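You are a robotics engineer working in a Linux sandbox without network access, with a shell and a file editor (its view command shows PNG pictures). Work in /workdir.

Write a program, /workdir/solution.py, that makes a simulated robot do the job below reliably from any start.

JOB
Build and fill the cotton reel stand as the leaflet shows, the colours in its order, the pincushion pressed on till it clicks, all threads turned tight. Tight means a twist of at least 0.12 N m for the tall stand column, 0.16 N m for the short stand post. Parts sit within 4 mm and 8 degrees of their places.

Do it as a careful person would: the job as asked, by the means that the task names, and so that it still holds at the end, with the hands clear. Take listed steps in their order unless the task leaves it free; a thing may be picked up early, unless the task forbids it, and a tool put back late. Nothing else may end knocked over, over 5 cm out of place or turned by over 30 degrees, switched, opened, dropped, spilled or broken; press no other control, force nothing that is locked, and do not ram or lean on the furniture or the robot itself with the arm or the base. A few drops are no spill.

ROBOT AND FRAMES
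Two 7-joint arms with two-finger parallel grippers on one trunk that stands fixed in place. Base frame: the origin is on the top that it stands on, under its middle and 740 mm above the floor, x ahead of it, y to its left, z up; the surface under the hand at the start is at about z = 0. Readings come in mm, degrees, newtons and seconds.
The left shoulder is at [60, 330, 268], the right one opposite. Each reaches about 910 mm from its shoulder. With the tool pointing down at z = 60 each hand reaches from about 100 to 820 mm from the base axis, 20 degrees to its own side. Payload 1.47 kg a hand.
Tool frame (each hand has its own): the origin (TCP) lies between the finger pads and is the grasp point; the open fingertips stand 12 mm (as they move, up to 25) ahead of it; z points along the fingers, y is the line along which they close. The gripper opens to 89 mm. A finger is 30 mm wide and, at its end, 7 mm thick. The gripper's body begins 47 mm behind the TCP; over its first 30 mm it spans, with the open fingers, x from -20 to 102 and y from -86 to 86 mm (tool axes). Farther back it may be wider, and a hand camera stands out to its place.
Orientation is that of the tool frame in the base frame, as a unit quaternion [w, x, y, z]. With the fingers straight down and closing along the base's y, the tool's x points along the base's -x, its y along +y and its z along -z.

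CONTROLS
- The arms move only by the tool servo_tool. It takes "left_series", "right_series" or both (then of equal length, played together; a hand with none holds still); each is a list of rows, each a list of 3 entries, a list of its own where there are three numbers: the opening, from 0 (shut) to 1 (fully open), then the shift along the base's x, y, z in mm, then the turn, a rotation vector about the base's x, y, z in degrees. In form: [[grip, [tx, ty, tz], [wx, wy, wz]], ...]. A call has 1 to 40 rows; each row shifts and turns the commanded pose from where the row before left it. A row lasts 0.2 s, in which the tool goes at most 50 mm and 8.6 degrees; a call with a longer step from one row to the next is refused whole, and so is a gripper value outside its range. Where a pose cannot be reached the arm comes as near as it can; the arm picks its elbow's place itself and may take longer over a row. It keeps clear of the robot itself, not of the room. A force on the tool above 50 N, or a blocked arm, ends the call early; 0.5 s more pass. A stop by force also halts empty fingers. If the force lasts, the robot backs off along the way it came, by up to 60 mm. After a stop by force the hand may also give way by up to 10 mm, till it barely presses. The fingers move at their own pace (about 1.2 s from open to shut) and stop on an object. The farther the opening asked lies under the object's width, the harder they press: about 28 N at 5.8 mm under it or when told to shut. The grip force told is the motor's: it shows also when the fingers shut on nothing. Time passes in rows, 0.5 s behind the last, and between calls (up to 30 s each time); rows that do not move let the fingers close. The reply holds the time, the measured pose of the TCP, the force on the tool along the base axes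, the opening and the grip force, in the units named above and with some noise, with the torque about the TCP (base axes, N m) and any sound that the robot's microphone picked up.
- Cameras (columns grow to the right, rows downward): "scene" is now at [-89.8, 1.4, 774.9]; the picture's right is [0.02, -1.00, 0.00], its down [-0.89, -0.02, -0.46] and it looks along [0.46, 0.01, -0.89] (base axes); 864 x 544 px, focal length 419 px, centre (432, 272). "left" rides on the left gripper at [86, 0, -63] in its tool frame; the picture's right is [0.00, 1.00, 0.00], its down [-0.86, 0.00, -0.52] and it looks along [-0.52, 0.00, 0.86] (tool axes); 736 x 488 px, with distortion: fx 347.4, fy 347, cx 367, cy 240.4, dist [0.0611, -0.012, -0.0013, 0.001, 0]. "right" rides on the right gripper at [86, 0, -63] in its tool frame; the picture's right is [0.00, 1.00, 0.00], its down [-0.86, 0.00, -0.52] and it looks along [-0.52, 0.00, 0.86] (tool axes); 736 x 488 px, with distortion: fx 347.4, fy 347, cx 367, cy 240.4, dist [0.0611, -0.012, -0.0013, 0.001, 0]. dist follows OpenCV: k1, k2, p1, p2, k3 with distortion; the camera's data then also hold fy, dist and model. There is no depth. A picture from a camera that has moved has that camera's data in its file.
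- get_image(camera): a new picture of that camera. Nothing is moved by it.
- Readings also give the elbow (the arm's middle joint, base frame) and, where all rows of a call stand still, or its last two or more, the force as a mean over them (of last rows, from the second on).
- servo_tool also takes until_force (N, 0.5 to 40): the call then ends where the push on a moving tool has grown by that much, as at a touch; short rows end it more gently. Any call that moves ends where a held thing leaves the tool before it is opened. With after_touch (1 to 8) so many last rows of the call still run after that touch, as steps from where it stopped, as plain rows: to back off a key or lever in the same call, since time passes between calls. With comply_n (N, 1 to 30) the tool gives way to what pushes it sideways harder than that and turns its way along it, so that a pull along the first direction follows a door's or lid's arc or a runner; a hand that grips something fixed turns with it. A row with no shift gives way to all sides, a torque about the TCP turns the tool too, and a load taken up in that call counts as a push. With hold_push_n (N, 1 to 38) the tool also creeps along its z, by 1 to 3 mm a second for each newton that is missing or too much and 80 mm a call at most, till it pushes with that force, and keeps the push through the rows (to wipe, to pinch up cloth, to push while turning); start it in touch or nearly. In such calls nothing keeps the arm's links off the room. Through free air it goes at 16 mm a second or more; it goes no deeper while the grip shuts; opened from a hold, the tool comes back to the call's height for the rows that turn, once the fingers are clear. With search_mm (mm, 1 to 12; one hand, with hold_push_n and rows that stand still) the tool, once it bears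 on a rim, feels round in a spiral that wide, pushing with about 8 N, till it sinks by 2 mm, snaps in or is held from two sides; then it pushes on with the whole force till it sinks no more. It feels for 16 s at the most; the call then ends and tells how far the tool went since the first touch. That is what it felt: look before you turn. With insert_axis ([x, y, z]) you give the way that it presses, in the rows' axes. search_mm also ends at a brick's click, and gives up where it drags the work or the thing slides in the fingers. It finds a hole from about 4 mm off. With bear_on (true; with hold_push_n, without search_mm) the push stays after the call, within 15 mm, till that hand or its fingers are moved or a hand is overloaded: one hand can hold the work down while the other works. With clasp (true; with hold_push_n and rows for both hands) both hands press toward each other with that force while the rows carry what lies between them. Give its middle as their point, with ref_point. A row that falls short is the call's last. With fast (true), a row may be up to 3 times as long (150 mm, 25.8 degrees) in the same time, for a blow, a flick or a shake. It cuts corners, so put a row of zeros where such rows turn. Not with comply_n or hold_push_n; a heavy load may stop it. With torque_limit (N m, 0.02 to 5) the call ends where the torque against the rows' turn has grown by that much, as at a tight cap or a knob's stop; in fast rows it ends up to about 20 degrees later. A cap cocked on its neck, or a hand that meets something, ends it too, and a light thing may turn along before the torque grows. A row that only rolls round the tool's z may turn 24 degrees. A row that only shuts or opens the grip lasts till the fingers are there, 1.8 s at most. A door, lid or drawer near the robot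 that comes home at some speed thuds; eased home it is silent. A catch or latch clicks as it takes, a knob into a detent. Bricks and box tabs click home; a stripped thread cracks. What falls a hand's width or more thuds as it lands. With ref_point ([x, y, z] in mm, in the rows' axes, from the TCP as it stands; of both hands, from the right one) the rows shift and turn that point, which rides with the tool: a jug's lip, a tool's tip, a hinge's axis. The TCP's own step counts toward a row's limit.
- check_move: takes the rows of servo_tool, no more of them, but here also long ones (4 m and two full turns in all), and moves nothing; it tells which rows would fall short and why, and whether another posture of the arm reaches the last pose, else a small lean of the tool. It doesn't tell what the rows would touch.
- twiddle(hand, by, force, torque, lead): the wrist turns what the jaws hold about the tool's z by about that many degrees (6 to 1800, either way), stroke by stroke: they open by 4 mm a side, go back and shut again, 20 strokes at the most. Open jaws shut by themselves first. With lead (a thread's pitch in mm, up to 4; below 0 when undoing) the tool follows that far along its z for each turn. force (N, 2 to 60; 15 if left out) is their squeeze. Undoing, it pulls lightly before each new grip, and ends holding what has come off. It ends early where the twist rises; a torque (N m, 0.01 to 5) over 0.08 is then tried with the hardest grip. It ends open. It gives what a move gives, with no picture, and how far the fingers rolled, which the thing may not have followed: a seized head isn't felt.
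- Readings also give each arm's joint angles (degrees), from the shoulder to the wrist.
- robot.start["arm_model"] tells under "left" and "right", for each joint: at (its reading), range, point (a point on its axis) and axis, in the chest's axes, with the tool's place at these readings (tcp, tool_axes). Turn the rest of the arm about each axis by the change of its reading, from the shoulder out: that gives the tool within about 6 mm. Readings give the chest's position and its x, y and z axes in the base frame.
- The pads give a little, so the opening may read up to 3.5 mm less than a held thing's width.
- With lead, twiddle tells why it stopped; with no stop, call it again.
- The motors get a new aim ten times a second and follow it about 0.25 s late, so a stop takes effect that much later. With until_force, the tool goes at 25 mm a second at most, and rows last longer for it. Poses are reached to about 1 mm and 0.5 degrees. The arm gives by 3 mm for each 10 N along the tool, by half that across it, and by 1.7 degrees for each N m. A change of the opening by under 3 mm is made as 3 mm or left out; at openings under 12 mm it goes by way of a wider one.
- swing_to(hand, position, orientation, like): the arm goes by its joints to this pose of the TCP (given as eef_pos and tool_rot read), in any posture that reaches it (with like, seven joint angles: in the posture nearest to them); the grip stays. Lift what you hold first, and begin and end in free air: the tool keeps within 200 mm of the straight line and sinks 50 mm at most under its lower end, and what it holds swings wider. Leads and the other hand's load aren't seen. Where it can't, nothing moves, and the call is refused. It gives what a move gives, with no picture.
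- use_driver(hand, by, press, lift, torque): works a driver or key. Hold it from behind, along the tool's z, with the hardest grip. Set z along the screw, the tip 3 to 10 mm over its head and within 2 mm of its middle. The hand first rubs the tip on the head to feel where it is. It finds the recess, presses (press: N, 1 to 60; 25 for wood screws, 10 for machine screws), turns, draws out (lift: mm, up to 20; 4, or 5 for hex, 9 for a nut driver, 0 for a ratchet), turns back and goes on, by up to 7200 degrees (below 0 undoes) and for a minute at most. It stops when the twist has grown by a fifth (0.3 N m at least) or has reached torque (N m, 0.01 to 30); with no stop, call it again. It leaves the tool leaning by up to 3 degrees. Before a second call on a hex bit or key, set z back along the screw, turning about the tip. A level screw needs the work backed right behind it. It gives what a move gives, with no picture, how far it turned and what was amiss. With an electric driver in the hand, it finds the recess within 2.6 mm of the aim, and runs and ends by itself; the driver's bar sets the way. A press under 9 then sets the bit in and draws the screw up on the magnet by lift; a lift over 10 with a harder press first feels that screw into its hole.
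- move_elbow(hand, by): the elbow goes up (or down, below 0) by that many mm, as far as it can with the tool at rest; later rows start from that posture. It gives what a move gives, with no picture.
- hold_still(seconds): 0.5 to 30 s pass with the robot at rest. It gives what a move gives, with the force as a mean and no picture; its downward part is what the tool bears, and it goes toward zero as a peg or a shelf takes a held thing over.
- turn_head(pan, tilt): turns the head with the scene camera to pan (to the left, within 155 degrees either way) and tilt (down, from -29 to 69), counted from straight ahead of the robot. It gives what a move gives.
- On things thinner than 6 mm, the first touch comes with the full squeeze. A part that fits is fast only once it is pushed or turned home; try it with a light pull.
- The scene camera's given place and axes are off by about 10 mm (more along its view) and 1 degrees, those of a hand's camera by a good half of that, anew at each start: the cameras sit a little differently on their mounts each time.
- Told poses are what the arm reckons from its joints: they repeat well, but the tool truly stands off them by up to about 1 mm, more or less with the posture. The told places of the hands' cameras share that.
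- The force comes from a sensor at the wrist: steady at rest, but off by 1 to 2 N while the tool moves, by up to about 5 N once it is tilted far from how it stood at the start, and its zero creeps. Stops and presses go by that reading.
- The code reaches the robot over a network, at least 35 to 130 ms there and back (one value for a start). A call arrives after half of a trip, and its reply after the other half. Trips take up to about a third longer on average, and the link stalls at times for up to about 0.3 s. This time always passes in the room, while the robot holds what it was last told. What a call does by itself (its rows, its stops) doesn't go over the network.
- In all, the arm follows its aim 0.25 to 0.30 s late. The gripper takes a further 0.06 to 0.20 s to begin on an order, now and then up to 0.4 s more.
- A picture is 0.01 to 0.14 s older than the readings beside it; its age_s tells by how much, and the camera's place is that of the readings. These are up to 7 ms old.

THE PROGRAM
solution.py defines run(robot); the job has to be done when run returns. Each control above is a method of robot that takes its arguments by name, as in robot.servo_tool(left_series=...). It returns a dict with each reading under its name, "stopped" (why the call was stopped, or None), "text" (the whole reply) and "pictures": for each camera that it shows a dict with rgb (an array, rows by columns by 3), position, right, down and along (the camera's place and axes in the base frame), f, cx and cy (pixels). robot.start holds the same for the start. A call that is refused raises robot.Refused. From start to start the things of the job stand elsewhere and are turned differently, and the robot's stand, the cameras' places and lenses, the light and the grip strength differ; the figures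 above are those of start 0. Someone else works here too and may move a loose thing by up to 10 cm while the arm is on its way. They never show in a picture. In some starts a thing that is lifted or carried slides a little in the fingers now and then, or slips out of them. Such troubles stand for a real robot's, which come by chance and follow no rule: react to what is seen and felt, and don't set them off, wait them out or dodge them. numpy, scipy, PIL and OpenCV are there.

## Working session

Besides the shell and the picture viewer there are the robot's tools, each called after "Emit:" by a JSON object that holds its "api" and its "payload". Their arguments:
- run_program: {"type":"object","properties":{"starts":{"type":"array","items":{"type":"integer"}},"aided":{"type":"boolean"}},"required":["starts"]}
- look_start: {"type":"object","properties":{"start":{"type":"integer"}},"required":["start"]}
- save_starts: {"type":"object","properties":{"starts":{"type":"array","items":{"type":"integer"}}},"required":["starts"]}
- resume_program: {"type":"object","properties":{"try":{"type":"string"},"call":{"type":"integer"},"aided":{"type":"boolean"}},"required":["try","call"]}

Start 0 reads:
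clock: 0.0
left_eef_pos: [440.6, 141.2, 277.9]
left_tool_rot: [0.0, 0.0, 1.0, 0.0]
left_ft_force: [0.0, 0.0, 0.0]
left_torque: [0.0, 0.0, 0.0]
left_grip_width: 88.7
left_grip_force: 0.1
left_joint angles: [40.1, -10.4, -12.7, 119.6, -2.4, 70.6, -151.6]
left_elbow: [65.0, 341.1, 564.9]
right_eef_pos: [358.0, -160.0, 349.3]
right_tool_rot: [0.0, 0.001, 1.0, 0.001]
right_ft_force: [0.0, 0.0, 0.0]
right_torque: [0.0, 0.0, 0.0]
right_grip_width: 88.7
right_grip_force: 0.2
right_joint angles: [63.8, -29.8, -25.3, 121.7, -12.2, 85.7, -137.5]
right_elbow: [34.0, -432.9, 546.0]
chest position: [-0.0, 0.1, 268.2]
chest axes: [[1.0, 0.0, 0.0], [0.0, 1.0, 0.0], [0.0, 0.0, 1.0]]
head pan, tilt: [1.1, 62.8]
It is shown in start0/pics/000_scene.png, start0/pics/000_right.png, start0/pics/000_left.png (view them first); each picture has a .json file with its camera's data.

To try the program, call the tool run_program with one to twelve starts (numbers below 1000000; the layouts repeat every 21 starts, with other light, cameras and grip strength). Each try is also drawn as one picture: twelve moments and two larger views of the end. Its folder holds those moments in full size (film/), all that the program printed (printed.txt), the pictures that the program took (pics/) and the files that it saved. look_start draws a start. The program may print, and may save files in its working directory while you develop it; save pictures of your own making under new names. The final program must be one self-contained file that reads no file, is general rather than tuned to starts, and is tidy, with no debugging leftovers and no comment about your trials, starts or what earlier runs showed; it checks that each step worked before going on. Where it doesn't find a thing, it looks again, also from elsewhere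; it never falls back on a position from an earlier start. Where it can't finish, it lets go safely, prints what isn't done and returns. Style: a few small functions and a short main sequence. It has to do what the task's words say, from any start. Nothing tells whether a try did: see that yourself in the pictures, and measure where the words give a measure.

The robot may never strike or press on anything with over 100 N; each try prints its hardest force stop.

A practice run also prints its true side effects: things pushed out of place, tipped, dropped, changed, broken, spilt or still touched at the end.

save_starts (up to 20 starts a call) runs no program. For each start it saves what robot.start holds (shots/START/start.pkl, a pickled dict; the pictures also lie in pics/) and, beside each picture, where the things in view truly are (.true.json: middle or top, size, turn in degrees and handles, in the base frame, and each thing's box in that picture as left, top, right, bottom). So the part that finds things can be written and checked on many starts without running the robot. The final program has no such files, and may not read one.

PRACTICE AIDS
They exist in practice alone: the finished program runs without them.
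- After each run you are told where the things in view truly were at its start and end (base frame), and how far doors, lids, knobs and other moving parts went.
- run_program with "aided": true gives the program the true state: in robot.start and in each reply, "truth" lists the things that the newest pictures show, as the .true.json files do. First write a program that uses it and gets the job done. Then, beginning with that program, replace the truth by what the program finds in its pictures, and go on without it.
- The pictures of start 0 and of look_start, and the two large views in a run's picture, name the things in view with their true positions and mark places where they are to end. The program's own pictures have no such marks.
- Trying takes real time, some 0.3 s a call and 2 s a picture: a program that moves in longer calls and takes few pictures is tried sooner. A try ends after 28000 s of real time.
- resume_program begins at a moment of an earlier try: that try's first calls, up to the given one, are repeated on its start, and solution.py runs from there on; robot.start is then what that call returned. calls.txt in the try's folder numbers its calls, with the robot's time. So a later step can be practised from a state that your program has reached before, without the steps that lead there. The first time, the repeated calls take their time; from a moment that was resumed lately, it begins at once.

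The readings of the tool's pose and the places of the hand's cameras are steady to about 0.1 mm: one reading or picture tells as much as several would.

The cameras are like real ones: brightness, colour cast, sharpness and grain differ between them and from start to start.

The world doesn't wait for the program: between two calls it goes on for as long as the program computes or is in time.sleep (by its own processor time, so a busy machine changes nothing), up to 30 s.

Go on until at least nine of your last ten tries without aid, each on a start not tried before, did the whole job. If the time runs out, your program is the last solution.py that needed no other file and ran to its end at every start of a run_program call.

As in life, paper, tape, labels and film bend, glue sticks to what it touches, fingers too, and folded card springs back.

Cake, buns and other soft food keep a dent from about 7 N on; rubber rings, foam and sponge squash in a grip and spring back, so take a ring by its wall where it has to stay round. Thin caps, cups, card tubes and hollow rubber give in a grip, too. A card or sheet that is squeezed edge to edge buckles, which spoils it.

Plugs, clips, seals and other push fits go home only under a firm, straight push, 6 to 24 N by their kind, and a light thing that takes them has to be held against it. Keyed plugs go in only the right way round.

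```bash
cd /workdir; ls -laR . | head -50; cat start0/pics/*.json; nproc; free -g; python3 -c "import cv2, scipy, numpy, sys; print(cv2.__version__, scipy.__version__, numpy.__version__, sys.version)"
```

```text
.:
total 16
drwxr-xr-x  4 agent agent 4096 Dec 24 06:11 .
drwxr-xr-x 22 root  root  4096 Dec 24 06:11 ..
drwxr-xr-x  2 agent agent 4096 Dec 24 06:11 pics
drwxr-xr-x  3 agent agent 4096 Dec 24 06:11 start0

./pics:
total 8
drwxr-xr-x 2 agent agent 4096 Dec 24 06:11 .
drwxr-xr-x 4 agent agent 4096 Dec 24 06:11 ..

./start0:
total 12
drwxr-xr-x 3 agent agent 4096 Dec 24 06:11 .
drwxr-xr-x 4 agent agent 4096 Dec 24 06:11 ..
drwxr-xr-x 2 agent agent 4096 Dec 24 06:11 pics

./start0/pics:
total 1612
drwxr-xr-x 2 agent agent   4096 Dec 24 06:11 .
drwxr-xr-x 3 agent agent   4096 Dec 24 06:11 ..
-rw-r--r-- 1 agent agent    269 Jan  1  1970 000_left.json
-rw-r--r-- 1 agent agent 547554 Jan  1  1970 000_left.png
-rw-r--r-- 1 agent agent    270 Jan  1  1970 000_right.json
-rw-r--r-- 1 agent agent 400198 Jan  1  1970 000_right.png
-rw-r--r-- 1 agent agent    193 Jan  1  1970 000_scene.json
-rw-r--r-- 1 agent agent 678572 Jan  1  1970 000_scene.png
{"position": [354.6, 140.6, 341.4], "right": [0.0001, 1.0, 0.0004], "down": [0.8557, -0.0003, 0.5174], "along": [0.5174, 0.0004, -0.8557], "f": 347.4, "cx": 367.0, "cy": 240.4, "fy": 347.0, "dist": [0.0611, -0.012, -0.0013, 0.001, 0], "model": "radial", "age_s": 0.039}{"position": [270.6, -160.7, 411.7], "right": [0.0009, 1.0, 0.0019], "down": [0.8553, -0.0017, 0.5182], "along": [0.5182, 0.0012, -0.8553], "f": 347.4, "cx": 367.0, "cy": 240.4, "fy": 347.0, "dist": [0.0611, -0.012, -0.0013, 0.001, 0], "model": "radial", "age_s": 0.034}{"position": [-89.8, 1.4, 774.9], "right": [0.0192, -0.9998, 0.0], "down": [-0.8894, -0.0171, -0.4568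], "along": [0.4567, 0.0088, -0.8896], "f": 418.8, "cx": 432.0, "cy": 272.0, "age_s": 0.051}2
               total        used        free      shared  buff/cache   available
Mem:               3           0           3           0           0           3
Swap:              0           0           0
4.12.0 1.16.1 2.3.5 3.13.15 (main, Aug  5 2026, 12:25:43) [GCC 15.3.0]
```

View /workdir/start0/pics/000_scene.png

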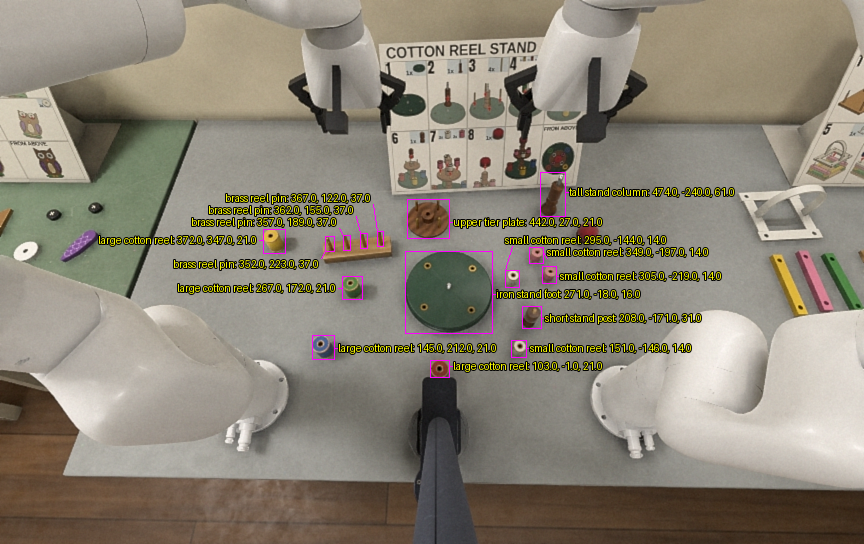

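View /workdir/start0/pics/000_right.png

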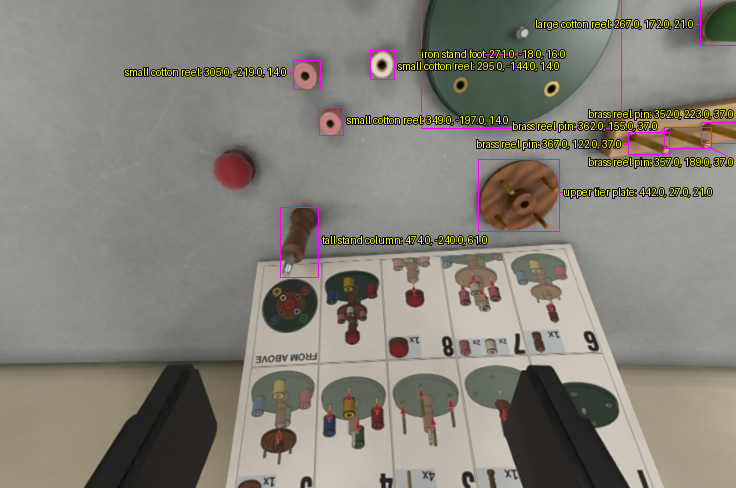

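View /workdir/start0/pics/000_left.png

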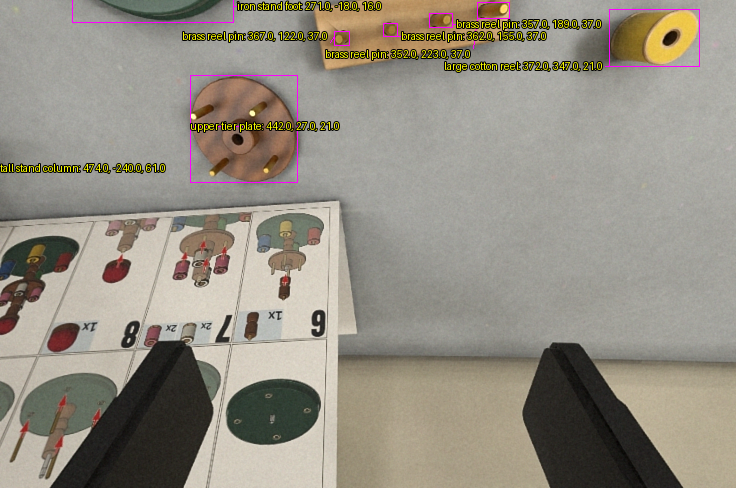

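Emit:
{"api": "save_starts", "payload": {"starts": [0,1,2,3,4,5,6,7,8,9,10,11,12,13,14,15,16,17,18,19]}}

```text
shots/0: start.pkl, pics/000_scene.true.json, pics/000_right.true.json, pics/000_left.true.json
shots/1: start.pkl, pics/000_scene.true.json, pics/000_right.true.json, pics/000_left.true.json
shots/2: start.pkl, pics/000_scene.true.json, pics/000_right.true.json, pics/000_left.true.json
shots/3: start.pkl, pics/000_scene.true.json, pics/000_right.true.json, pics/000_left.true.json
shots/4: start.pkl, pics/000_scene.true.json, pics/000_right.true.json, pics/000_left.true.json
shots/5: start.pkl, pics/000_scene.true.json, pics/000_right.true.json, pics/000_left.true.json
shots/6: start.pkl, pics/000_scene.true.json, pics/000_right.true.json, pics/000_left.true.json
shots/7: start.pkl, pics/000_scene.true.json, pics/000_right.true.json, pics/000_left.true.json
shots/8: start.pkl, pics/000_scene.true.json, pics/000_right.true.json, pics/000_left.true.json
shots/9: start.pkl, pics/000_scene.true.json, pics/000_right.true.json, pics/000_left.true.json
shots/10: start.pkl, pics/000_scene.true.json, pics/000_right.true.json, pics/000_left.true.json
shots/11: start.pkl, pics/000_scene.true.json, pics/000_right.true.json, pics/000_left.true.json
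shots/12: start.pkl, pics/000_scene.true.json, pics/000_right.true.json, pics/000_left.true.json
shots/13: start.pkl, pics/000_scene.true.json, pics/000_right.true.json, pics/000_left.true.json
shots/14: start.pkl, pics/000_scene.true.json, pics/000_right.true.json, pics/000_left.true.json
shots/15: start.pkl, pics/000_scene.true.json, pics/000_right.true.json, pics/000_left.true.json
shots/16: start.pkl, pics/000_scene.true.json, pics/000_right.true.json, pics/000_left.true.json
shots/17: start.pkl, pics/000_scene.true.json, pics/000_right.true.json, pics/000_left.true.json
shots/18: start.pkl, pics/000_scene.true.json, pics/000_right.true.json, pics/000_left.true.json
shots/19: start.pkl, pics/000_scene.true.json, pics/000_right.true.json, pics/000_left.true.json
```

Emit:
{"api": "look_start", "payload": {"start": 1}}

```text
clock: 0.0
left_eef_pos: [362.9, 147.3, 322.5]
left_tool_rot: [0.0, -0.001, 1.0, 0.0]
left_ft_force: [0.0, 0.0, 0.0]
left_torque: [0.0, 0.0, 0.0]
left_grip_width: 88.8
left_grip_force: 0.0
left_joint angles: [61.4, -27.2, -23.9, 124.8, -10.8, 80.6, -138.2]
left_elbow: [35.0, 420.1, 551.0]
right_eef_pos: [439.3, -145.7, 290.7]
right_tool_rot: [0.0, -0.001, 1.0, 0.0]
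right_ft_force: [0.0, 0.0, 0.0]
right_torque: [0.0, 0.0, 0.0]
right_grip_width: 88.8
right_grip_force: 0.0
right_joint angles: [83.3, -18.5, -50.4, 118.0, -14.7, 74.5, -141.6]
right_elbow: [93.0, -395.0, 557.0]
chest position: [0.1, -0.1, 267.9]
chest axes: [[1.0, 0.0004, 0.0], [-0.0004, 1.0, 0.0], [0.0, 0.0, 1.0]]
head pan, tilt: [-13.9, 62.4]
pictures: runs/002_start1/pics/000_scene.png, runs/002_start1/pics/000_right.png, runs/002_start1/pics/000_left.png
```

```bash
cd /workdir; ls -R shots/0 runs; cat shots/0/pics/000_scene.true.json; echo; python3 -c "
import pickle
s=pickle.load(open('shots/0/start.pkl','rb'))
for k,v in s.items():
    if k=='pictures':
        for c,p in v.items(): print(c,{a:(b if a!='rgb' else b.shape) for a,b in p.items()})
    else: print(k,repr(v))
"
```

```text
runs:
002_start1

runs/002_start1:
pics

runs/002_start1/pics:
000_left.json
000_left.png
000_right.json
000_right.png
000_scene.json
000_scene.png

shots/0:
pics
start.pkl

shots/0/pics:
000_left.json
000_left.png
000_left.true.json
000_right.json
000_right.png
000_right.true.json
000_scene.json
000_scene.png
000_scene.true.json
{"time_s": 0.0, "things": [{"name": "iron stand foot", "centre": [271.0, -18.0, 16.0], "size": [174.0, 174.0, 32.0], "yaw": -93.0, "tilt": 0, "foot_top_z": [0.0, 32.0], "box": [405, 251, 492, 333]}, {"name": "brass reel pin", "centre": [352.0, 223.0, 37.0], "size": [7.0, 7.0, 64.0], "yaw": 98.0, "tilt": 0, "foot_top_z": [5.0, 69.0], "box": [325, 236, 334, 251]}, {"name": "brass reel pin", "centre": [357.0, 189.0, 37.0], "size": [7.0, 7.0, 64.0], "yaw": 98.0, "tilt": 0, "foot_top_z": [5.0, 69.0], "box": [343, 235, 350, 250]}, {"name": "brass reel pin", "centre": [362.0, 155.0, 37.0], "size": [7.0, 7.0, 64.0], "yaw": 98.0, "tilt": 0, "foot_top_z": [5.0, 69.0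], "box": [360, 233, 367, 248]}, {"name": "brass reel pin", "centre": [367.0, 122.0, 37.0], "size": [7.0, 7.0, 64.0], "yaw": 98.0, "tilt": 0, "foot_top_z": [5.0, 69.0], "box": [377, 231, 383, 246]}, {"name": "large cotton reel", "centre": [145.0, 212.0, 21.0], "size": [32.0, 32.0, 42.0], "yaw": 39.0, "tilt": 0, "foot_top_z": [0.0, 42.0], "box": [312, 335, 334, 359]}, {"name": "large cotton reel", "centre": [267.0, 172.0, 21.0], "size": [32.0, 32.0, 42.0], "yaw": -70.0, "tilt": 0, "foot_top_z": [0.0, 42.0], "box": [342, 276, 362, 299]}, {"name": "large cotton reel", "centre": [103.0, -1.0, 21.0], "size": [32.0, 32.0, 42.0], "yaw": -119.0, "tilt": 0, "foot_top_z": [0.0, 42.0], "box": [430, 360, 449, 377]}, {"name": "large cotton reel", "centre": [372.0, 347.0, 21.0], "size": [32.0, 32.0, 42.0], "yaw": -65.0, "tilt": 0, "foot_top_z": [0.0, 42.0], "box": [263, 229, 285, 253]}, {"name": "upper tier plate", "centre": [442.0, 27.0, 21.0], "size": [92.0, 90.0, 42.0], "yaw": -176.0, "tilt": 0, "foot_top_z": [0.0, 42.0], "box": [407, 199, 449, 238]}, {"name": "small cotton reel", "centre": [349.0, -197.0, 14.0], "size": [23.0, 23.0, 28.0], "yaw": 56.0, "tilt": 0, "foot_top_z": [0.0, 28.0], "box": [529, 247, 543, 263]}, {"name": "small cotton reel", "centre": [151.0, -146.0, 14.0], "size": [23.0, 23.0, 28.0], "yaw": -157.0, "tilt": 0, "foot_top_z": [0.0, 28.0], "box": [511, 340, 526, 357]}, {"name": "small cotton reel", "centre": [305.0, -219.0, 14.0], "size": [23.0, 23.0, 28.0], "yaw": 96.0, "tilt": 0, "foot_top_z": [0.0, 28.0], "box": [542, 266, 556, 283]}, {"name": "small cotton reel", "centre": [295.0, -144.0, 14.0], "size": [23.0, 23.0, 28.0], "yaw": 44.0, "tilt": 0, "foot_top_z": [0.0, 28.0], "box": [505, 270, 519, 287]}, {"name": "tall stand column", "centre": [474.0, -240.0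, 61.0], "size": [36.0, 34.0, 122.0], "yaw": -83.0, "tilt": 0, "foot_top_z": [0.0, 122.0], "box": [540, 172, 565, 216]}, {"name": "short stand post", "centre": [208.0, -171.0, 31.0], "size": [25.0, 25.0, 61.0], "yaw": -61.0, "tilt": 0, "foot_top_z": [0.0, 61.0], "box": [522, 306, 541, 328]}]}
stopped None
text 'clock: 0.0\nleft_eef_pos: [440.6, 141.2, 277.9]\nleft_tool_rot: [0.0, 0.0, 1.0, 0.0]\nleft_ft_force: [0.0, 0.0, 0.0]\nleft_torque: [0.0, 0.0, 0.0]\nleft_grip_width: 88.7\nleft_grip_force: 0.1\nleft_joint angles: [40.1, -10.4, -12.7, 119.6, -2.4, 70.6, -151.6]\nleft_elbow: [65.0, 341.1, 564.9]\nright_eef_pos: [358.0, -160.0, 349.3]\nright_tool_rot: [0.0, 0.001, 1.0, 0.001]\nright_ft_force: [0.0, 0.0, 0.0]\nright_torque: [0.0, 0.0, 0.0]\nright_grip_width: 88.7\nright_grip_force: 0.2\nright_joint angles: [63.8, -29.8, -25.3, 121.7, -12.2, 85.7, -137.5]\nright_elbow: [34.0, -432.9, 546.0]\nchest position: [-0.0, 0.1, 268.2]\nchest axes: [[1.0, 0.0, 0.0], [0.0, 1.0, 0.0], [0.0, 0.0, 1.0]]\nhead pan, tilt: [1.1, 62.8]'
clock 0.0
left_eef_pos [440.6, 141.2, 277.9]
left_tool_rot [0.0, 0.0, 1.0, 0.0]
left_ft_force [0.0, 0.0, 0.0]
left_torque [0.0, 0.0, 0.0]
left_grip_width 88.7
left_grip_force 0.1
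left_joint angles [40.1, -10.4, -12.7, 119.6, -2.4, 70.6, -151.6]
left_elbow [65.0, 341.1, 564.9]
right_eef_pos [358.0, -160.0, 349.3]
right_tool_rot [0.0, 0.001, 1.0, 0.001]
right_ft_force [0.0, 0.0, 0.0]
right_torque [0.0, 0.0, 0.0]
right_grip_width 88.7
right_grip_force 0.2
right_joint angles [63.8, -29.8, -25.3, 121.7, -12.2, 85.7, -137.5]
right_elbow [34.0, -432.9, 546.0]
chest position [-0.0, 0.1, 268.2]
chest axes [[1.0, 0.0, 0.0], [0.0, 1.0, 0.0], [0.0, 0.0, 1.0]]
head pan, tilt [1.1, 62.8]
scene {'position': array([-89.8,   1.4, 774.9]), 'right': array([ 0.0192, -0.9998,  0.    ]), 'down': array([-0.8894, -0.0171, -0.4568]), 'along': array([ 0.4567,  0.0088, -0.8896]), 'f': 418.8, 'cx': 432.0, 'cy': 272.0, 'age_s': 0.051, 'rgb': (544, 864, 3)}
right {'position': array([ 270.6, -160.7,  411.7]), 'right': array([9.0e-04, 1.0e+00, 1.9e-03]), 'down': array([ 0.8553, -0.0017,  0.5182]), 'along': array([ 0.5182,  0.0012, -0.8553]), 'f': 347.4, 'cx': 367.0, 'cy': 240.4, 'fy': 347.0, 'dist': array([ 0.0611, -0.012 , -0.0013,  0.001 ,  0.    ]), 'model': 'radial', 'age_s': 0.034, 'rgb': (488, 736, 3)}
left {'position': array([354.6, 140.6, 341.4]), 'right': array([1.e-04, 1.e+00, 4.e-04]), 'down': array([ 8.557e-01, -3.000e-04,  5.174e-01]), 'along': array([ 5.174e-01,  4.000e-04, -8.557e-01]), 'f': 347.4, 'cx': 367.0, 'cy': 240.4, 'fy': 347.0, 'dist': array([ 0.0611, -0.012 , -0.0013,  0.001 ,  0.    ]), 'model': 'radial', 'age_s': 0.039, 'rgb': (488, 736, 3)}
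arm_model {'left': {'at': [40.15, -10.43, -12.74, 119.58, -2.41, 70.62, -151.61], 'range': [[-175.0, 175.0], [-116.0, 118.0], [-175.0, 175.0], [-3.0, 181.0], [-175.0, 175.0], [-95.0, 178.0], [-175.0, 175.0]], 'point': [[60.0, 330.0, 0.0], [60.0, 330.0, 0.0], [19.5, 364.2, 288.2], [65.4, 340.6, 297.5], [373.7, 177.5, 256.8], [373.7, 177.5, 256.8], [440.6, 141.3, 159.8]], 'axis': [[0.0, 0.0, -1.0], [0.6447, 0.7644, 0.0], [0.1384, -0.1167, -0.9835], [0.4631, 0.8854, -0.0399], [-0.8297, 0.4489, 0.3319], [0.4758, 0.8796, -0.0002], [0.0002, 0.0001, 1.0]], 'slides': [False, False, False, False, False, False, False], 'tcp': [440.5, 141.3, 10.0], 'tool_axes': [[-1.0, 0.0003, 0.0002], [0.0003, 1.0, -0.0001], [-0.0002, -0.0001, -1.0]]}, 'right': {'at': [63.76, -29.76, -25.27, 121.71, -12.24, 85.67, -137.54], 'range': [[-175.0, 175.0], [-116.0, 118.0], [-175.0, 175.0], [-3.0, 181.0], [-175.0, 175.0], [-95.0, 178.0], [-175.0, 175.0]], 'point': [[60.0, -330.0, 0.0], [60.0, -330.0, 0.0], [-4.3, -460.5, 254.4], [34.0, -433.4, 277.9], [301.5, -211.5, 328.0], [301.5, -211.5, 328.0], [357.7, -160.1, 231.1]], 'axis': [[0.0, 0.0, 1.0], [-0.8969, 0.4422, 0.0], [-0.2195, -0.4453, 0.8681], [-0.6472, 0.7323, 0.212], [0.7365, 0.6724, -0.0743], [-0.6742, 0.7385, 0.0005], [0.0006, 0.0012, -1.0]], 'slides': [False, False, False, False, False, False, False], 'tcp': [357.8, -159.9, 81.3], 'tool_axes': [[-1.0, 0.0012, -0.0006], [0.0012, 1.0, 0.0012], [0.0006, 0.0012, -1.0]]}}
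```

View /workdir/runs/002_start1/pics/000_scene.png

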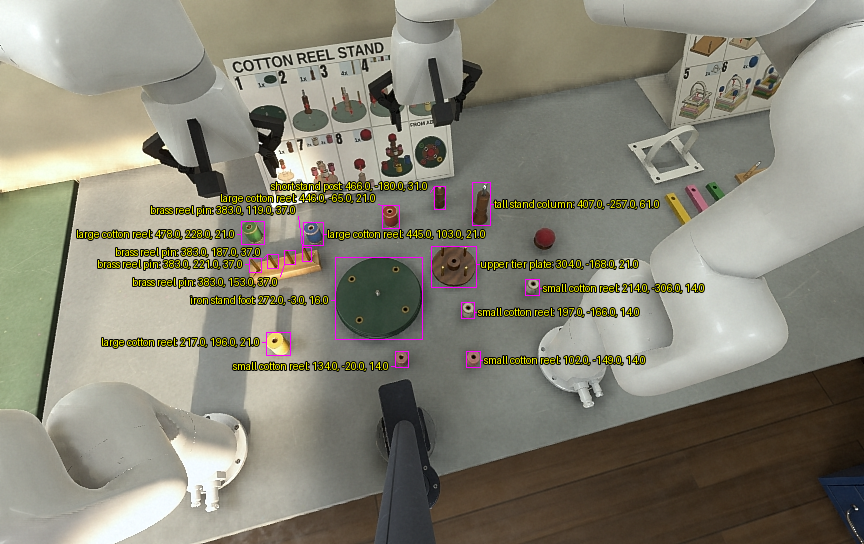

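```bash
cd /workdir; mkdir -p tmp; python3 -c "
import cv2, numpy as np, json
for k in range(0,20,4):
    ims=[cv2.imread(f'shots/{i}/pics/000_scene.png') for i in range(k,k+4)]
    cv2.imwrite(f'tmp/m{k}.jpg', np.vstack([np.hstack(ims[:2]),np.hstack(ims[2:])]),[1,90])
for i in range(20):
    T={}
    for c in ['scene','left','right']:
        for t in json.load(open(f'shots/{i}/pics/000_{c}.true.json'))['things']:
            T[(t['name'],tuple(t['centre']))]=t
    d={}
    for (n,c),t in T.items(): d.setdefault(n,[]).append((int(c[0]),int(c[1]))+((int(t['yaw']),) if n in('iron stand foot','upper tier plate') else ()))
    print(i,{k.split()[0]+k.split()[-1]:v for k,v in sorted(d.items())})
    S=set((t['name'],t['size'][2],t['foot_top_z'][0]) for t in T.values())
    if i==0: S0=S; print(S)
    elif S-S0: print('   ',S-S0)
"
```

```text
0 {'brasspin': [(352, 223), (357, 189), (362, 155), (367, 122)], 'ironfoot': [(271, -18, -93)], 'largereel': [(145, 212), (267, 172), (103, -1), (372, 347)], 'shortpost': [(208, -171)], 'smallreel': [(349, -197), (151, -146), (305, -219), (295, -144)], 'tallcolumn': [(474, -240)], 'upperplate': [(442, 27, -176)]}
{('upper tier plate', 42.0, 0.0), ('short stand post', 61.0, 0.0), ('small cotton reel', 28.0, 0.0), ('large cotton reel', 42.0, 0.0), ('iron stand foot', 32.0, 0.0), ('brass reel pin', 64.0, 5.0), ('tall stand column', 122.0, 0.0)}
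1 {'brasspin': [(383, 221), (383, 187), (383, 153), (383, 119)], 'ironfoot': [(272, -3, -90)], 'largereel': [(445, 103), (478, 228), (446, -65), (217, 196)], 'shortpost': [(466, -180)], 'smallreel': [(102, -149), (197, -166), (134, -20), (214, -306)], 'tallcolumn': [(407, -257)], 'upperplate': [(304, -168, 165)]}
2 {'brasspin': [(273, 592), (272, 558), (272, 524), (271, 490)], 'ironfoot': [(232, 290, 179)], 'largereel': [(308, 102), (88, 548), (175, 559), (498, 311)], 'pincushionpincushion': [(353, 5)], 'shortpost': [(427, -73)], 'smallreel': [(455, 187), (342, 160), (393, 137)], 'tallcolumn': [(77, 103)], 'upperplate': [(186, 472, 177)]}
    {('pincushion', 37.0, 0.0)}
3 {'ironfoot': [(278, -120, -90)], 'largereel': [(265, 12), (441, 38), (262, 137)], 'pinblock': [(347, 80)], 'pincushionpincushion': [(383, -328)], 'reelleaflet': [(645, -155)], 'shortpost': [(58, -156)], 'smallreel': [(321, -297), (468, -265), (368, -243)], 'tallcolumn': [(275, -374)], 'upperplate': [(458, -135, -91)]}
    {('pin block', 22.0, 0.0), ('reel stand leaflet', 265.0, 0.0), ('pincushion', 37.0, 0.0)}
4 {'brasspin': [(363, 251), (360, 217), (356, 184), (352, 150)], 'ironfoot': [(277, -10, -93)], 'largereel': [(143, 124), (132, 207), (132, 39), (444, 116)], 'shortpost': [(419, -100)], 'smallreel': [(354, -226), (149, -113), (78, -185), (407, -226)], 'tallcolumn': [(375, -163)], 'upperplate': [(436, -2, -178)]}
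5 {'brasspin': [(383, 109), (370, 78), (356, 46), (343, 15)], 'ironfoot': [(303, -129, -99)], 'largereel': [(272, 155), (307, 221), (262, 11), (133, 89)], 'shortpost': [(136, -163)], 'smallreel': [(75, -102), (54, -201), (266, -296), (444, -399)], 'tallcolumn': [(293, -424)], 'upperplate': [(441, -318, 175)]}
6 {'brasspin': [(305, 254), (297, 221), (289, 188), (280, 155)], 'ironfoot': [(261, -18, -90)], 'largereel': [(427, 55), (469, 200), (157, 216)], 'pinblock': [(293, 205)], 'pincushionpincushion': [(432, -172)], 'reelleaflet': [(630, -105)], 'shortpost': [(320, -238)], 'smallreel': [(476, -231), (355, -169)], 'tallcolumn': [(97, -164)], 'upperplate': [(430, -33, 80)]}
    {('pin block', 22.0, 0.0), ('reel stand leaflet', 265.0, 0.0), ('pincushion', 37.0, 0.0)}
7 {'brasspin': [(326, 287), (321, 253), (316, 219), (311, 186)], 'ironfoot': [(241, 33, -91)], 'largereel': [(127, 192), (403, 253), (52, 230), (211, 267)], 'shortpost': [(93, 7)], 'smallreel': [(361, -231), (442, -151), (363, -346), (378, -113)], 'tallcolumn': [(119, -143)], 'upperplate': [(410, -3, -80)]}
8 {'brasspin': [(407, 257), (412, 224), (418, 190), (423, 157)], 'ironfoot': [(306, -26, -107)], 'largereel': [(253, 206), (311, 276), (191, 155), (67, 181)], 'shortpost': [(510, -62)], 'smallreel': [(314, 143), (277, -206), (182, -187), (116, -100)], 'tallcolumn': [(461, 41)], 'upperplate': [(437, -217, 61)]}
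9 {'brasspin': [(381, 198), (384, 165), (386, 131), (389, 97)], 'ironfoot': [(153, -15, 95)], 'largereel': [(270, 147), (401, -65), (344, -73)], 'pinblock': [(385, 148)], 'pincushionpincushion': [(206, -253)], 'reelleaflet': [(651, -20)], 'shortpost': [(361, 32)], 'smallreel': [(328, 97), (500, -39)], 'tallcolumn': [(482, 192)], 'upperplate': [(403, -174, 170)]}
    {('pin block', 22.0, 0.0), ('reel stand leaflet', 265.0, 0.0), ('pincushion', 37.0, 0.0)}
10 {'brasspin': [(369, 302), (360, 269), (351, 237), (343, 204)], 'ironfoot': [(316, 53, -73)], 'largereel': [(287, 362), (176, 280), (475, 123)], 'pinblock': [(356, 253)], 'reelleaflet': [(640, 87)], 'shortpost': [(493, -24)], 'smallreel': [(388, -258)], 'tallcolumn': [(233, 212)], 'upperplate': [(465, 270, 85)]}
    {('pin block', 22.0, 0.0), ('reel stand leaflet', 265.0, 0.0)}
11 {'brasspin': [(385, 212), (368, 182), (352, 152), (335, 123)], 'ironfoot': [(292, -7, -90)], 'largereel': [(482, 116), (202, 268), (51, 103), (510, 252)], 'pinblock': [(360, 167)], 'pincushionpincushion': [(375, -243)], 'reelleaflet': [(640, -31)], 'shortpost': [(355, -163)], 'smallreel': [(414, -171)], 'upperplate': [(457, -33, -79)]}
    {('pin block', 22.0, 0.0), ('reel stand leaflet', 265.0, 0.0), ('pincushion', 37.0, 0.0)}
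12 {'brasspin': [(406, 244), (410, 210), (415, 176), (419, 143)], 'ironfoot': [(253, -92, 174)], 'largereel': [(83, -113), (493, 252), (252, 154), (158, 63)], 'shortpost': [(299, -239)], 'smallreel': [(265, -372), (399, -207), (320, 147), (365, -293)], 'tallcolumn': [(438, -143)], 'upperplate': [(436, -48, -4)]}
13 {'brasspin': [(346, 276), (348, 242), (350, 208), (352, 174)], 'ironfoot': [(280, -31, -94)], 'largereel': [(271, 317), (128, 188), (109, -31), (228, 154)], 'shortpost': [(289, -299)], 'smallreel': [(84, 57), (168, 137), (413, -369), (378, -251)], 'tallcolumn': [(203, -181)], 'upperplate': [(447, -5, 66)]}
14 {'brasspin': [(366, 259), (357, 226), (349, 193), (341, 160)], 'ironfoot': [(270, -30, -93)], 'largereel': [(488, 141), (265, 129), (89, 223), (167, 233)], 'shortpost': [(450, -295)], 'smallreel': [(421, 93), (237, -176), (126, -20), (106, -216)], 'tallcolumn': [(133, 64)], 'upperplate': [(445, -21, 168)]}
15 {'brasspin': [(482, 274), (486, 240), (489, 206), (493, 172)], 'ironfoot': [(287, 39, 176)], 'largereel': [(7, 228), (285, 220), (444, 399), (196, 299)], 'pinblock': [(487, 223)], 'reelleaflet': [(642, 80)], 'shortpost': [(337, -204)], 'smallreel': [(254, -109), (229, 233)], 'tallcolumn': [(481, -98)], 'upperplate': [(465, 12, 96)]}
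    {('pin block', 22.0, 0.0), ('reel stand leaflet', 265.0, 0.0)}
16 {'brasspin': [(296, 363), (292, 329), (288, 295), (285, 262)], 'ironfoot': [(228, 130, -90)], 'largereel': [(212, 286), (283, 481), (106, 425)], 'pinblock': [(290, 312)], 'pincushionpincushion': [(343, -99)], 'reelleaflet': [(594, 152)], 'smallreel': [(410, -187), (64, 49), (284, -21)], 'tallcolumn': [(352, -19)], 'upperplate': [(395, 167, 180)]}
    {('pin block', 22.0, 0.0), ('reel stand leaflet', 265.0, 0.0), ('pincushion', 37.0, 0.0)}
17 {'brasspin': [(377, 219), (369, 186), (361, 152), (353, 119)], 'ironfoot': [(221, -32, 167)], 'largereel': [(288, 186), (480, 121), (277, 335), (109, 169)], 'shortpost': [(256, -225)], 'smallreel': [(241, 120), (407, -145), (397, -294), (433, 62)], 'tallcolumn': [(315, -196)], 'upperplate': [(413, -34, -58)]}
18 {'brasspin': [(360, 266), (360, 232), (360, 198), (361, 164)], 'ironfoot': [(210, 93, -114)], 'largereel': [(278, -115), (473, 94), (419, 100), (201, 285)], 'shortpost': [(351, -58)], 'smallreel': [(184, -157), (455, -106), (207, -285), (369, -194)], 'tallcolumn': [(492, 28)], 'upperplate': [(464, -217, 109)]}
19 {'brasspin': [(448, 234), (428, 206), (409, 179), (389, 151)], 'ironfoot': [(180, -12, 12)], 'largereel': [(129, 128), (242, 204), (294, 156)], 'pincushionpincushion': [(474, -290)], 'shortpost': [(205, -249)], 'smallreel': [(179, -158), (330, -252), (469, 44), (489, -158)], 'tallcolumn': [(253, -176)], 'upperplate': [(378, -49, 34)]}
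    {('pincushion', 37.0, 0.0)}
```

View /workdir/tmp/m0.jpg

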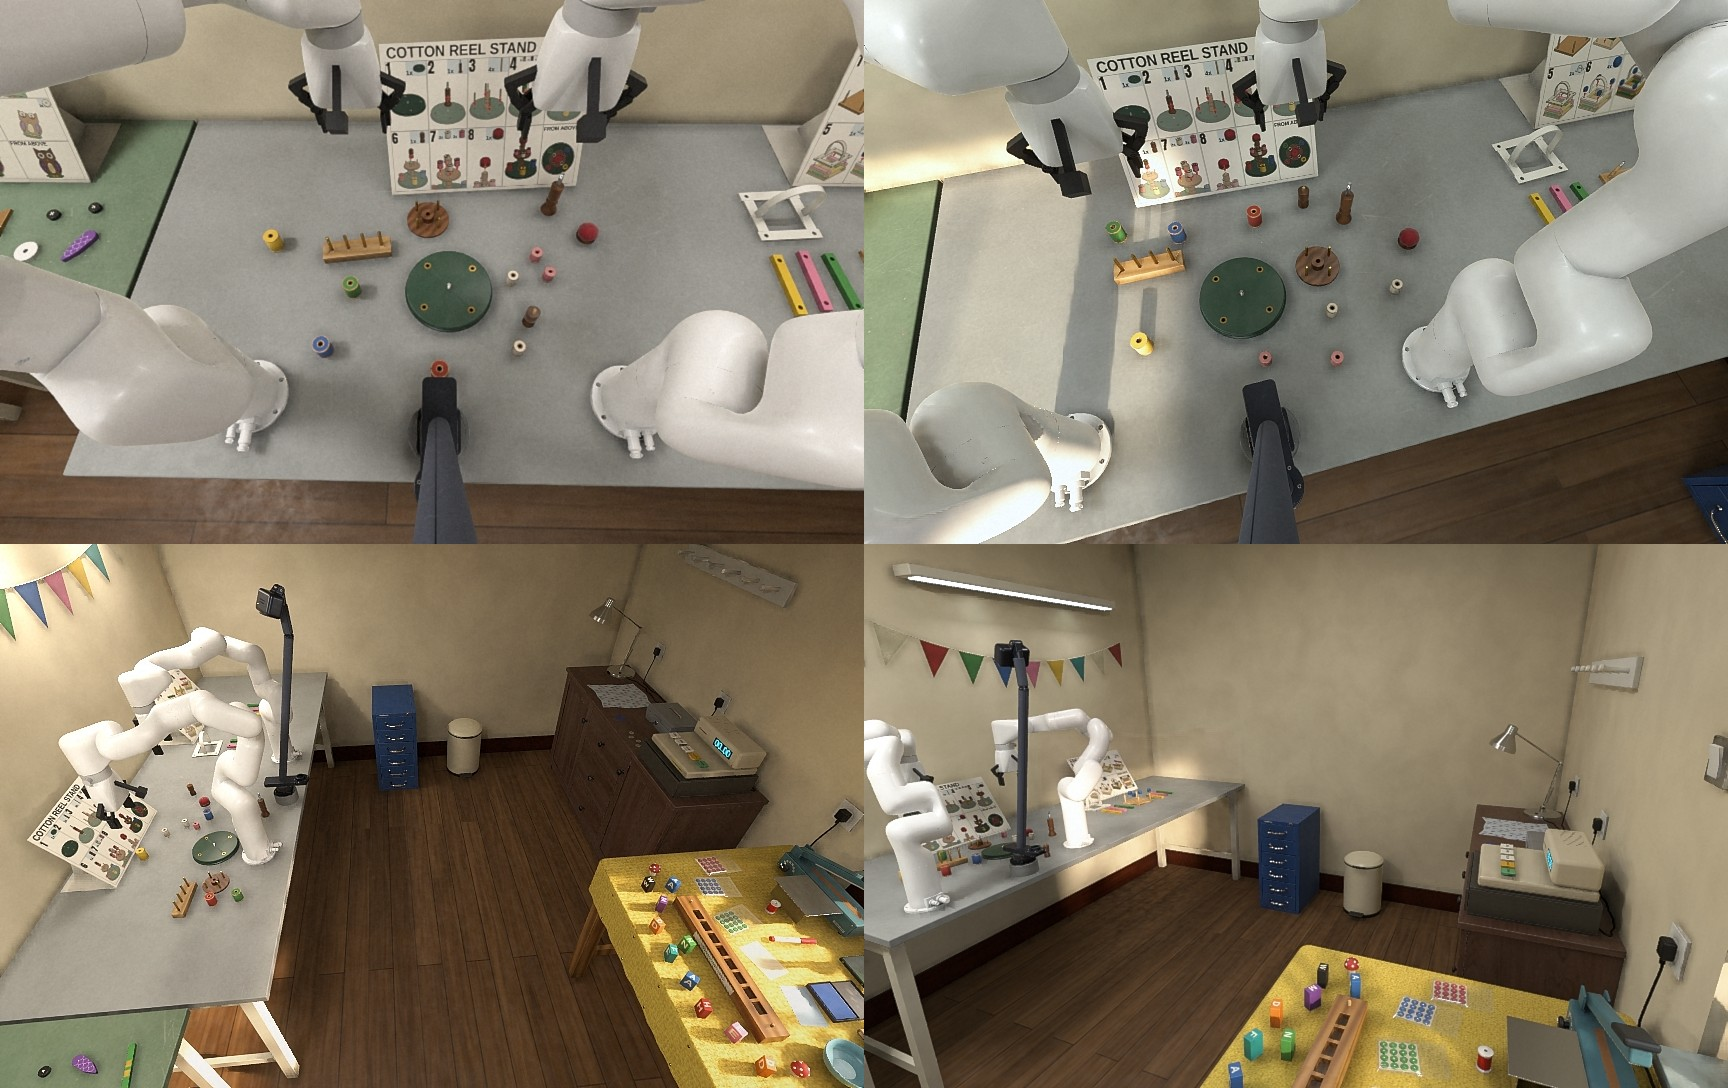

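```bash
cd /workdir; python3 -c "
import pickle, numpy as np
for i in range(20):
    s=pickle.load(open(f'shots/{i}/start.pkl','rb'))
    p=s['pictures']['scene']
    print(i,p['position'],p['along'],p['f'],s.get('head pan, tilt'),s['left_eef_pos'],s['right_eef_pos'],s['left_tool_rot'],s['right_tool_rot'], s['chest position'])
    print('    ',s['pictures']['left']['f'],s['pictures']['left']['dist'],s['pictures']['right']['f'],s['left_joint angles'],s['right_joint angles'])
"
```

```text
0 [-89.8   1.4 774.9] [ 0.4567  0.0088 -0.8896] 418.8 [1.1, 62.8] [440.6, 141.2, 277.9] [358.0, -160.0, 349.3] [0.0, 0.0, 1.0, 0.0] [0.0, 0.001, 1.0, 0.001] [-0.0, 0.1, 268.2]
     347.4 [ 0.0611 -0.012  -0.0013  0.001   0.    ] 347.4 [40.1, -10.4, -12.7, 119.6, -2.4, 70.6, -151.6] [63.8, -29.8, -25.3, 121.7, -12.2, 85.7, -137.5]
1 [-91.1 -17.1 775.5] [ 0.4504 -0.1113 -0.8859] 427.1 [-13.9, 62.4] [362.9, 147.3, 322.5] [439.3, -145.7, 290.7] [0.0, -0.001, 1.0, 0.0] [0.0, -0.001, 1.0, 0.0] [0.1, -0.1, 267.9]
     347.4 [ 0.0611 -0.012  -0.0013  0.001   0.    ] 347.4 [61.4, -27.2, -23.9, 124.8, -10.8, 80.6, -138.2] [83.3, -18.5, -50.4, 118.0, -14.7, 74.5, -141.6]
2 [-497.3 1575.4 1267.5] [-0.0587 -0.7435 -0.6661] 438.8 None [359.0, 464.9, 350.9] [389.3, 41.4, 335.1] [0.0, -0.001, 1.0, 0.0] [0.0, 0.0, 1.0, 0.0] [0.0, -0.1, 268.1]
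     347.4 [ 0.0611 -0.012  -0.0013  0.001   0.    ] 347.4 [-44.5, -30.3, 14.8, 123.7, 7.4, 85.7, 147.9] [42.6, 3.4, 6.0, 95.4, -0.4, 81.2, -131.3]
3 [-1667.5  1219.6   756.6] [ 0.3724 -0.878  -0.3008] 473.5 None [560.3, 21.8, 262.9] [406.2, -307.3, 277.6] [0.0, -0.001, 1.0, 0.0] [0.001, -0.001, 1.0, 0.0] [-0.1, -0.0, 268.1]
     347.4 [ 0.0611 -0.012  -0.0013  0.001   0.    ] 347.4 [10.1, 24.8, 28.3, 81.4, -11.8, 76.8, -141.1] [65.4, -41.8, -46.9, 131.6, -29.6, 81.0, -148.1]
4 [-92.1  -7.  773.3] [ 0.4338 -0.044  -0.8999] 443.7 [-5.8, 64.1] [344.2, 185.8, 343.6] [358.3, -156.8, 319.0] [-0.002, 0.0, 1.0, -0.001] [-0.001, -0.001, 1.0, 0.0] [0.1, -0.1, 267.9]
     347.4 [ 0.0611 -0.012  -0.0013  0.001   0.    ] 347.4 [52.5, -33.0, -18.5, 126.1, -9.8, 85.7, -142.4] [61.2, -29.2, -24.2, 126.7, -11.7, 80.6, -138.3]
5 [-93.1 -11.  772.9] [ 0.4249 -0.0696 -0.9026] 352.5 [-9.3, 64.5] [388.9, 44.4, 283.5] [393.4, -318.2, 274.3] [0.0, 0.0, 1.0, 0.0] [0.0, -0.002, 1.0, 0.0] [0.1, 0.1, 268.0]
     347.4 [ 0.0611 -0.012  -0.0013  0.001   0.    ] 347.4 [40.3, -8.1, 0.7, 116.6, 0.1, 71.5, -139.1] [65.2, -46.3, -46.7, 133.7, -32.0, 83.2, -147.0]
6 [-305.5 1588.2  429.7] [-0.1267 -0.9748 -0.1835] 441.0 None [368.8, 133.1, 340.1] [361.1, -152.5, 316.6] [0.001, 0.001, 1.0, 0.0] [0.0, 0.0, 1.0, 0.0] [-0.0, 0.1, 268.1]
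     347.4 [ 0.0611 -0.012  -0.0013  0.001   0.    ] 347.4 [61.2, -24.1, -22.7, 119.9, -9.2, 82.5, -138.6] [61.7, -28.4, -24.5, 126.4, -11.6, 79.9, -138.1]
7 [-9.420e+01  2.000e-01  7.713e+02] [ 0.4086  0.001  -0.9127] 435.5 [0.1, 65.9] [402.6, 228.8, 270.7] [382.3, -83.7, 337.6] [0.001, 0.0, 1.0, 0.001] [-0.001, 0.0, 1.0, 0.0] [-0.1, -0.0, 268.1]
     347.4 [ 0.0611 -0.012  -0.0013  0.001   0.    ] 347.4 [80.9, -40.9, -49.9, 130.8, -30.7, 79.9, -135.1] [46.1, -14.3, -7.6, 113.7, -1.9, 80.5, -140.9]
8 [-481.6 1637.2  480.7] [-0.0641 -0.9757 -0.2095] 448.0 None [350.6, 174.4, 349.8] [414.7, -205.2, 267.5] [0.0, 0.0, 1.0, 0.0] [0.001, -0.001, 1.0, 0.0] [-0.2, 0.0, 268.1]
     347.4 [ 0.0611 -0.012  -0.0013  0.001   0.    ] 347.4 [58.6, -31.7, -22.1, 123.5, -11.4, 86.3, -139.7] [79.5, -32.7, -49.4, 128.8, -25.1, 75.3, -138.2]
9 [-626.5 1924.1  738.9] [-0.0124 -0.9579 -0.2868] 531.7 None [432.3, 165.3, 298.6] [545.7, -322.8, 260.0] [0.001, 0.0, 1.0, 0.0] [0.0, 0.001, 1.0, 0.0] [-0.0, -0.0, 268.1]
     347.4 [ 0.0611 -0.012  -0.0013  0.001   0.    ] 347.4 [39.7, -14.4, -14.1, 119.9, -3.6, 74.1, -153.0] [102.6, -32.2, -85.8, 107.6, -33.0, 77.4, -154.3]
10 [-304.6 1638.6  699.9] [-0.1163 -0.9265 -0.3579] 432.1 None [383.2, 259.5, 329.6] [383.6, -79.0, 295.5] [0.001, -0.001, 1.0, 0.0] [0.0, 0.0, 1.0, 0.0] [0.1, -0.0, 268.0]
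     347.4 [ 0.0611 -0.012  -0.0013  0.001   0.    ] 347.4 [81.4, -49.0, -44.5, 125.0, -32.1, 93.6, -133.6] [44.8, -13.5, -6.3, 119.8, -1.5, 73.5, -140.8]
11 [-508.7 1982.1  587.9] [-0.0502 -0.974  -0.2211] 538.4 None [371.2, 124.7, 299.5] [424.8, -182.3, 253.5] [0.001, 0.001, 1.0, 0.002] [-0.002, 0.001, 1.0, 0.0] [0.1, 0.0, 267.8]
     347.4 [ 0.0611 -0.012  -0.0013  0.001   0.    ] 347.4 [60.5, -22.6, -22.6, 125.5, -9.0, 75.7, -138.4] [81.9, -26.7, -51.7, 127.7, -21.8, 71.1, -139.0]
12 [-9.220e+01  4.000e-01  7.729e+02] [ 0.4308  0.0031 -0.9025] 349.1 [0.4, 64.5] [358.0, 159.3, 331.3] [439.3, -145.7, 246.1] [0.0, -0.001, 1.0, 0.0] [0.0, 0.0, 1.0, 0.0] [-0.0, 0.0, 268.1]
     347.4 [ 0.0611 -0.012  -0.0013  0.001   0.    ] 347.4 [61.6, -29.5, -24.2, 124.8, -11.8, 82.7, -138.2] [83.6, -16.8, -52.7, 124.1, -14.5, 67.0, -142.1]
13 [-88.5  -8.1 776.5] [ 0.4726 -0.0532 -0.8797] 334.6 [-6.4, 61.6] [436.0, 155.3, 249.6] [441.9, -320.1, 256.1] [0.0, 0.0, 1.0, 0.0] [0.0, -0.001, 1.0, -0.002] [0.1, 0.0, 268.0]
     347.4 [ 0.0611 -0.012  -0.0013  0.001   0.    ] 347.4 [39.4, -11.6, -13.4, 125.3, -2.9, 66.0, -152.6] [70.8, -37.2, -56.2, 128.7, -31.3, 76.4, -151.2]
14 [-93.1   7.6 772.6] [ 0.4231  0.0484 -0.9048] 433.1 [6.5, 64.8] [429.6, 170.1, 261.8] [418.3, -197.7, 279.5] [0.0, 0.0, 1.0, 0.001] [0.0, -0.001, 1.0, 0.0] [-0.1, -0.0, 268.1]
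     347.4 [ 0.0611 -0.012  -0.0013  0.001   0.    ] 347.4 [78.3, -22.0, -48.2, 125.4, -17.3, 70.6, -141.8] [80.3, -31.0, -49.0, 126.1, -23.6, 76.5, -138.6]
15 [-193.6 1586.6  796.6] [-0.152  -0.8879 -0.4342] 432.2 None [409.9, 214.1, 319.2] [441.5, -138.9, 268.5] [0.0, 0.0, 1.0, 0.0] [0.0, -0.001, 1.0, 0.0] [-0.1, 0.2, 267.9]
     347.4 [ 0.0611 -0.012  -0.0013  0.001   0.    ] 347.4 [37.4, -22.5, -15.7, 123.2, -6.0, 78.5, -155.9] [61.5, -11.5, -32.3, 120.5, -6.5, 69.3, -148.0]
16 [-320.6 1769.7  491.3] [-0.1258 -0.9639 -0.2346] 441.1 None [411.8, 339.4, 303.9] [389.2, -43.4, 314.6] [-0.001, 0.0, 1.0, 0.0] [0.0, 0.0, 1.0, 0.0] [-0.1, -0.0, 267.9]
     347.4 [ 0.0611 -0.012  -0.0013  0.001   0.    ] 347.4 [-55.2, -35.4, 40.9, 127.3, 22.6, 81.7, 156.6] [37.1, -8.4, 3.6, 111.8, 0.6, 76.6, -139.5]
17 [-91.3  -1.6 773.6] [ 0.4402 -0.0101 -0.8978] 343.9 [-1.3, 63.9] [446.2, 123.6, 267.0] [404.4, -224.6, 276.4] [0.0, 0.0, 1.0, 0.0] [0.0, -0.001, 1.0, 0.0] [-0.1, -0.0, 267.8]
     347.4 [ 0.0611 -0.012  -0.0013  0.001   0.    ] 347.4 [40.6, -7.5, -11.8, 118.5, -1.7, 68.9, -150.5] [77.2, -37.2, -47.4, 129.9, -27.0, 78.6, -138.0]
18 [-825.  2361.2  787.4] [ 0.0505 -0.9658 -0.2545] 646.6 None [437.8, 149.5, 295.8] [361.2, -150.3, 319.3] [0.0, -0.001, 1.0, 0.001] [0.001, -0.001, 1.0, 0.0] [0.1, 0.0, 268.2]
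     347.4 [ 0.0611 -0.012  -0.0013  0.001   0.    ] 347.4 [40.1, -11.9, -13.2, 118.0, -2.8, 73.7, -151.9] [61.6, -28.1, -24.2, 125.8, -11.3, 80.2, -138.2]
19 [-966.6 1956.9  711.6] [ 0.1207 -0.9569 -0.2643] 525.5 None [491.6, 304.9, 258.1] [432.9, -163.7, 295.2] [0.001, -0.001, 1.0, 0.0] [0.0, 0.0, 1.0, 0.0] [0.1, -0.0, 268.1]
     347.4 [ 0.0611 -0.012  -0.0013  0.001   0.    ] 347.4 [76.8, -22.1, -64.9, 120.0, -21.1, 71.0, -159.2] [82.8, -22.9, -49.8, 119.6, -17.8, 76.4, -140.4]
```

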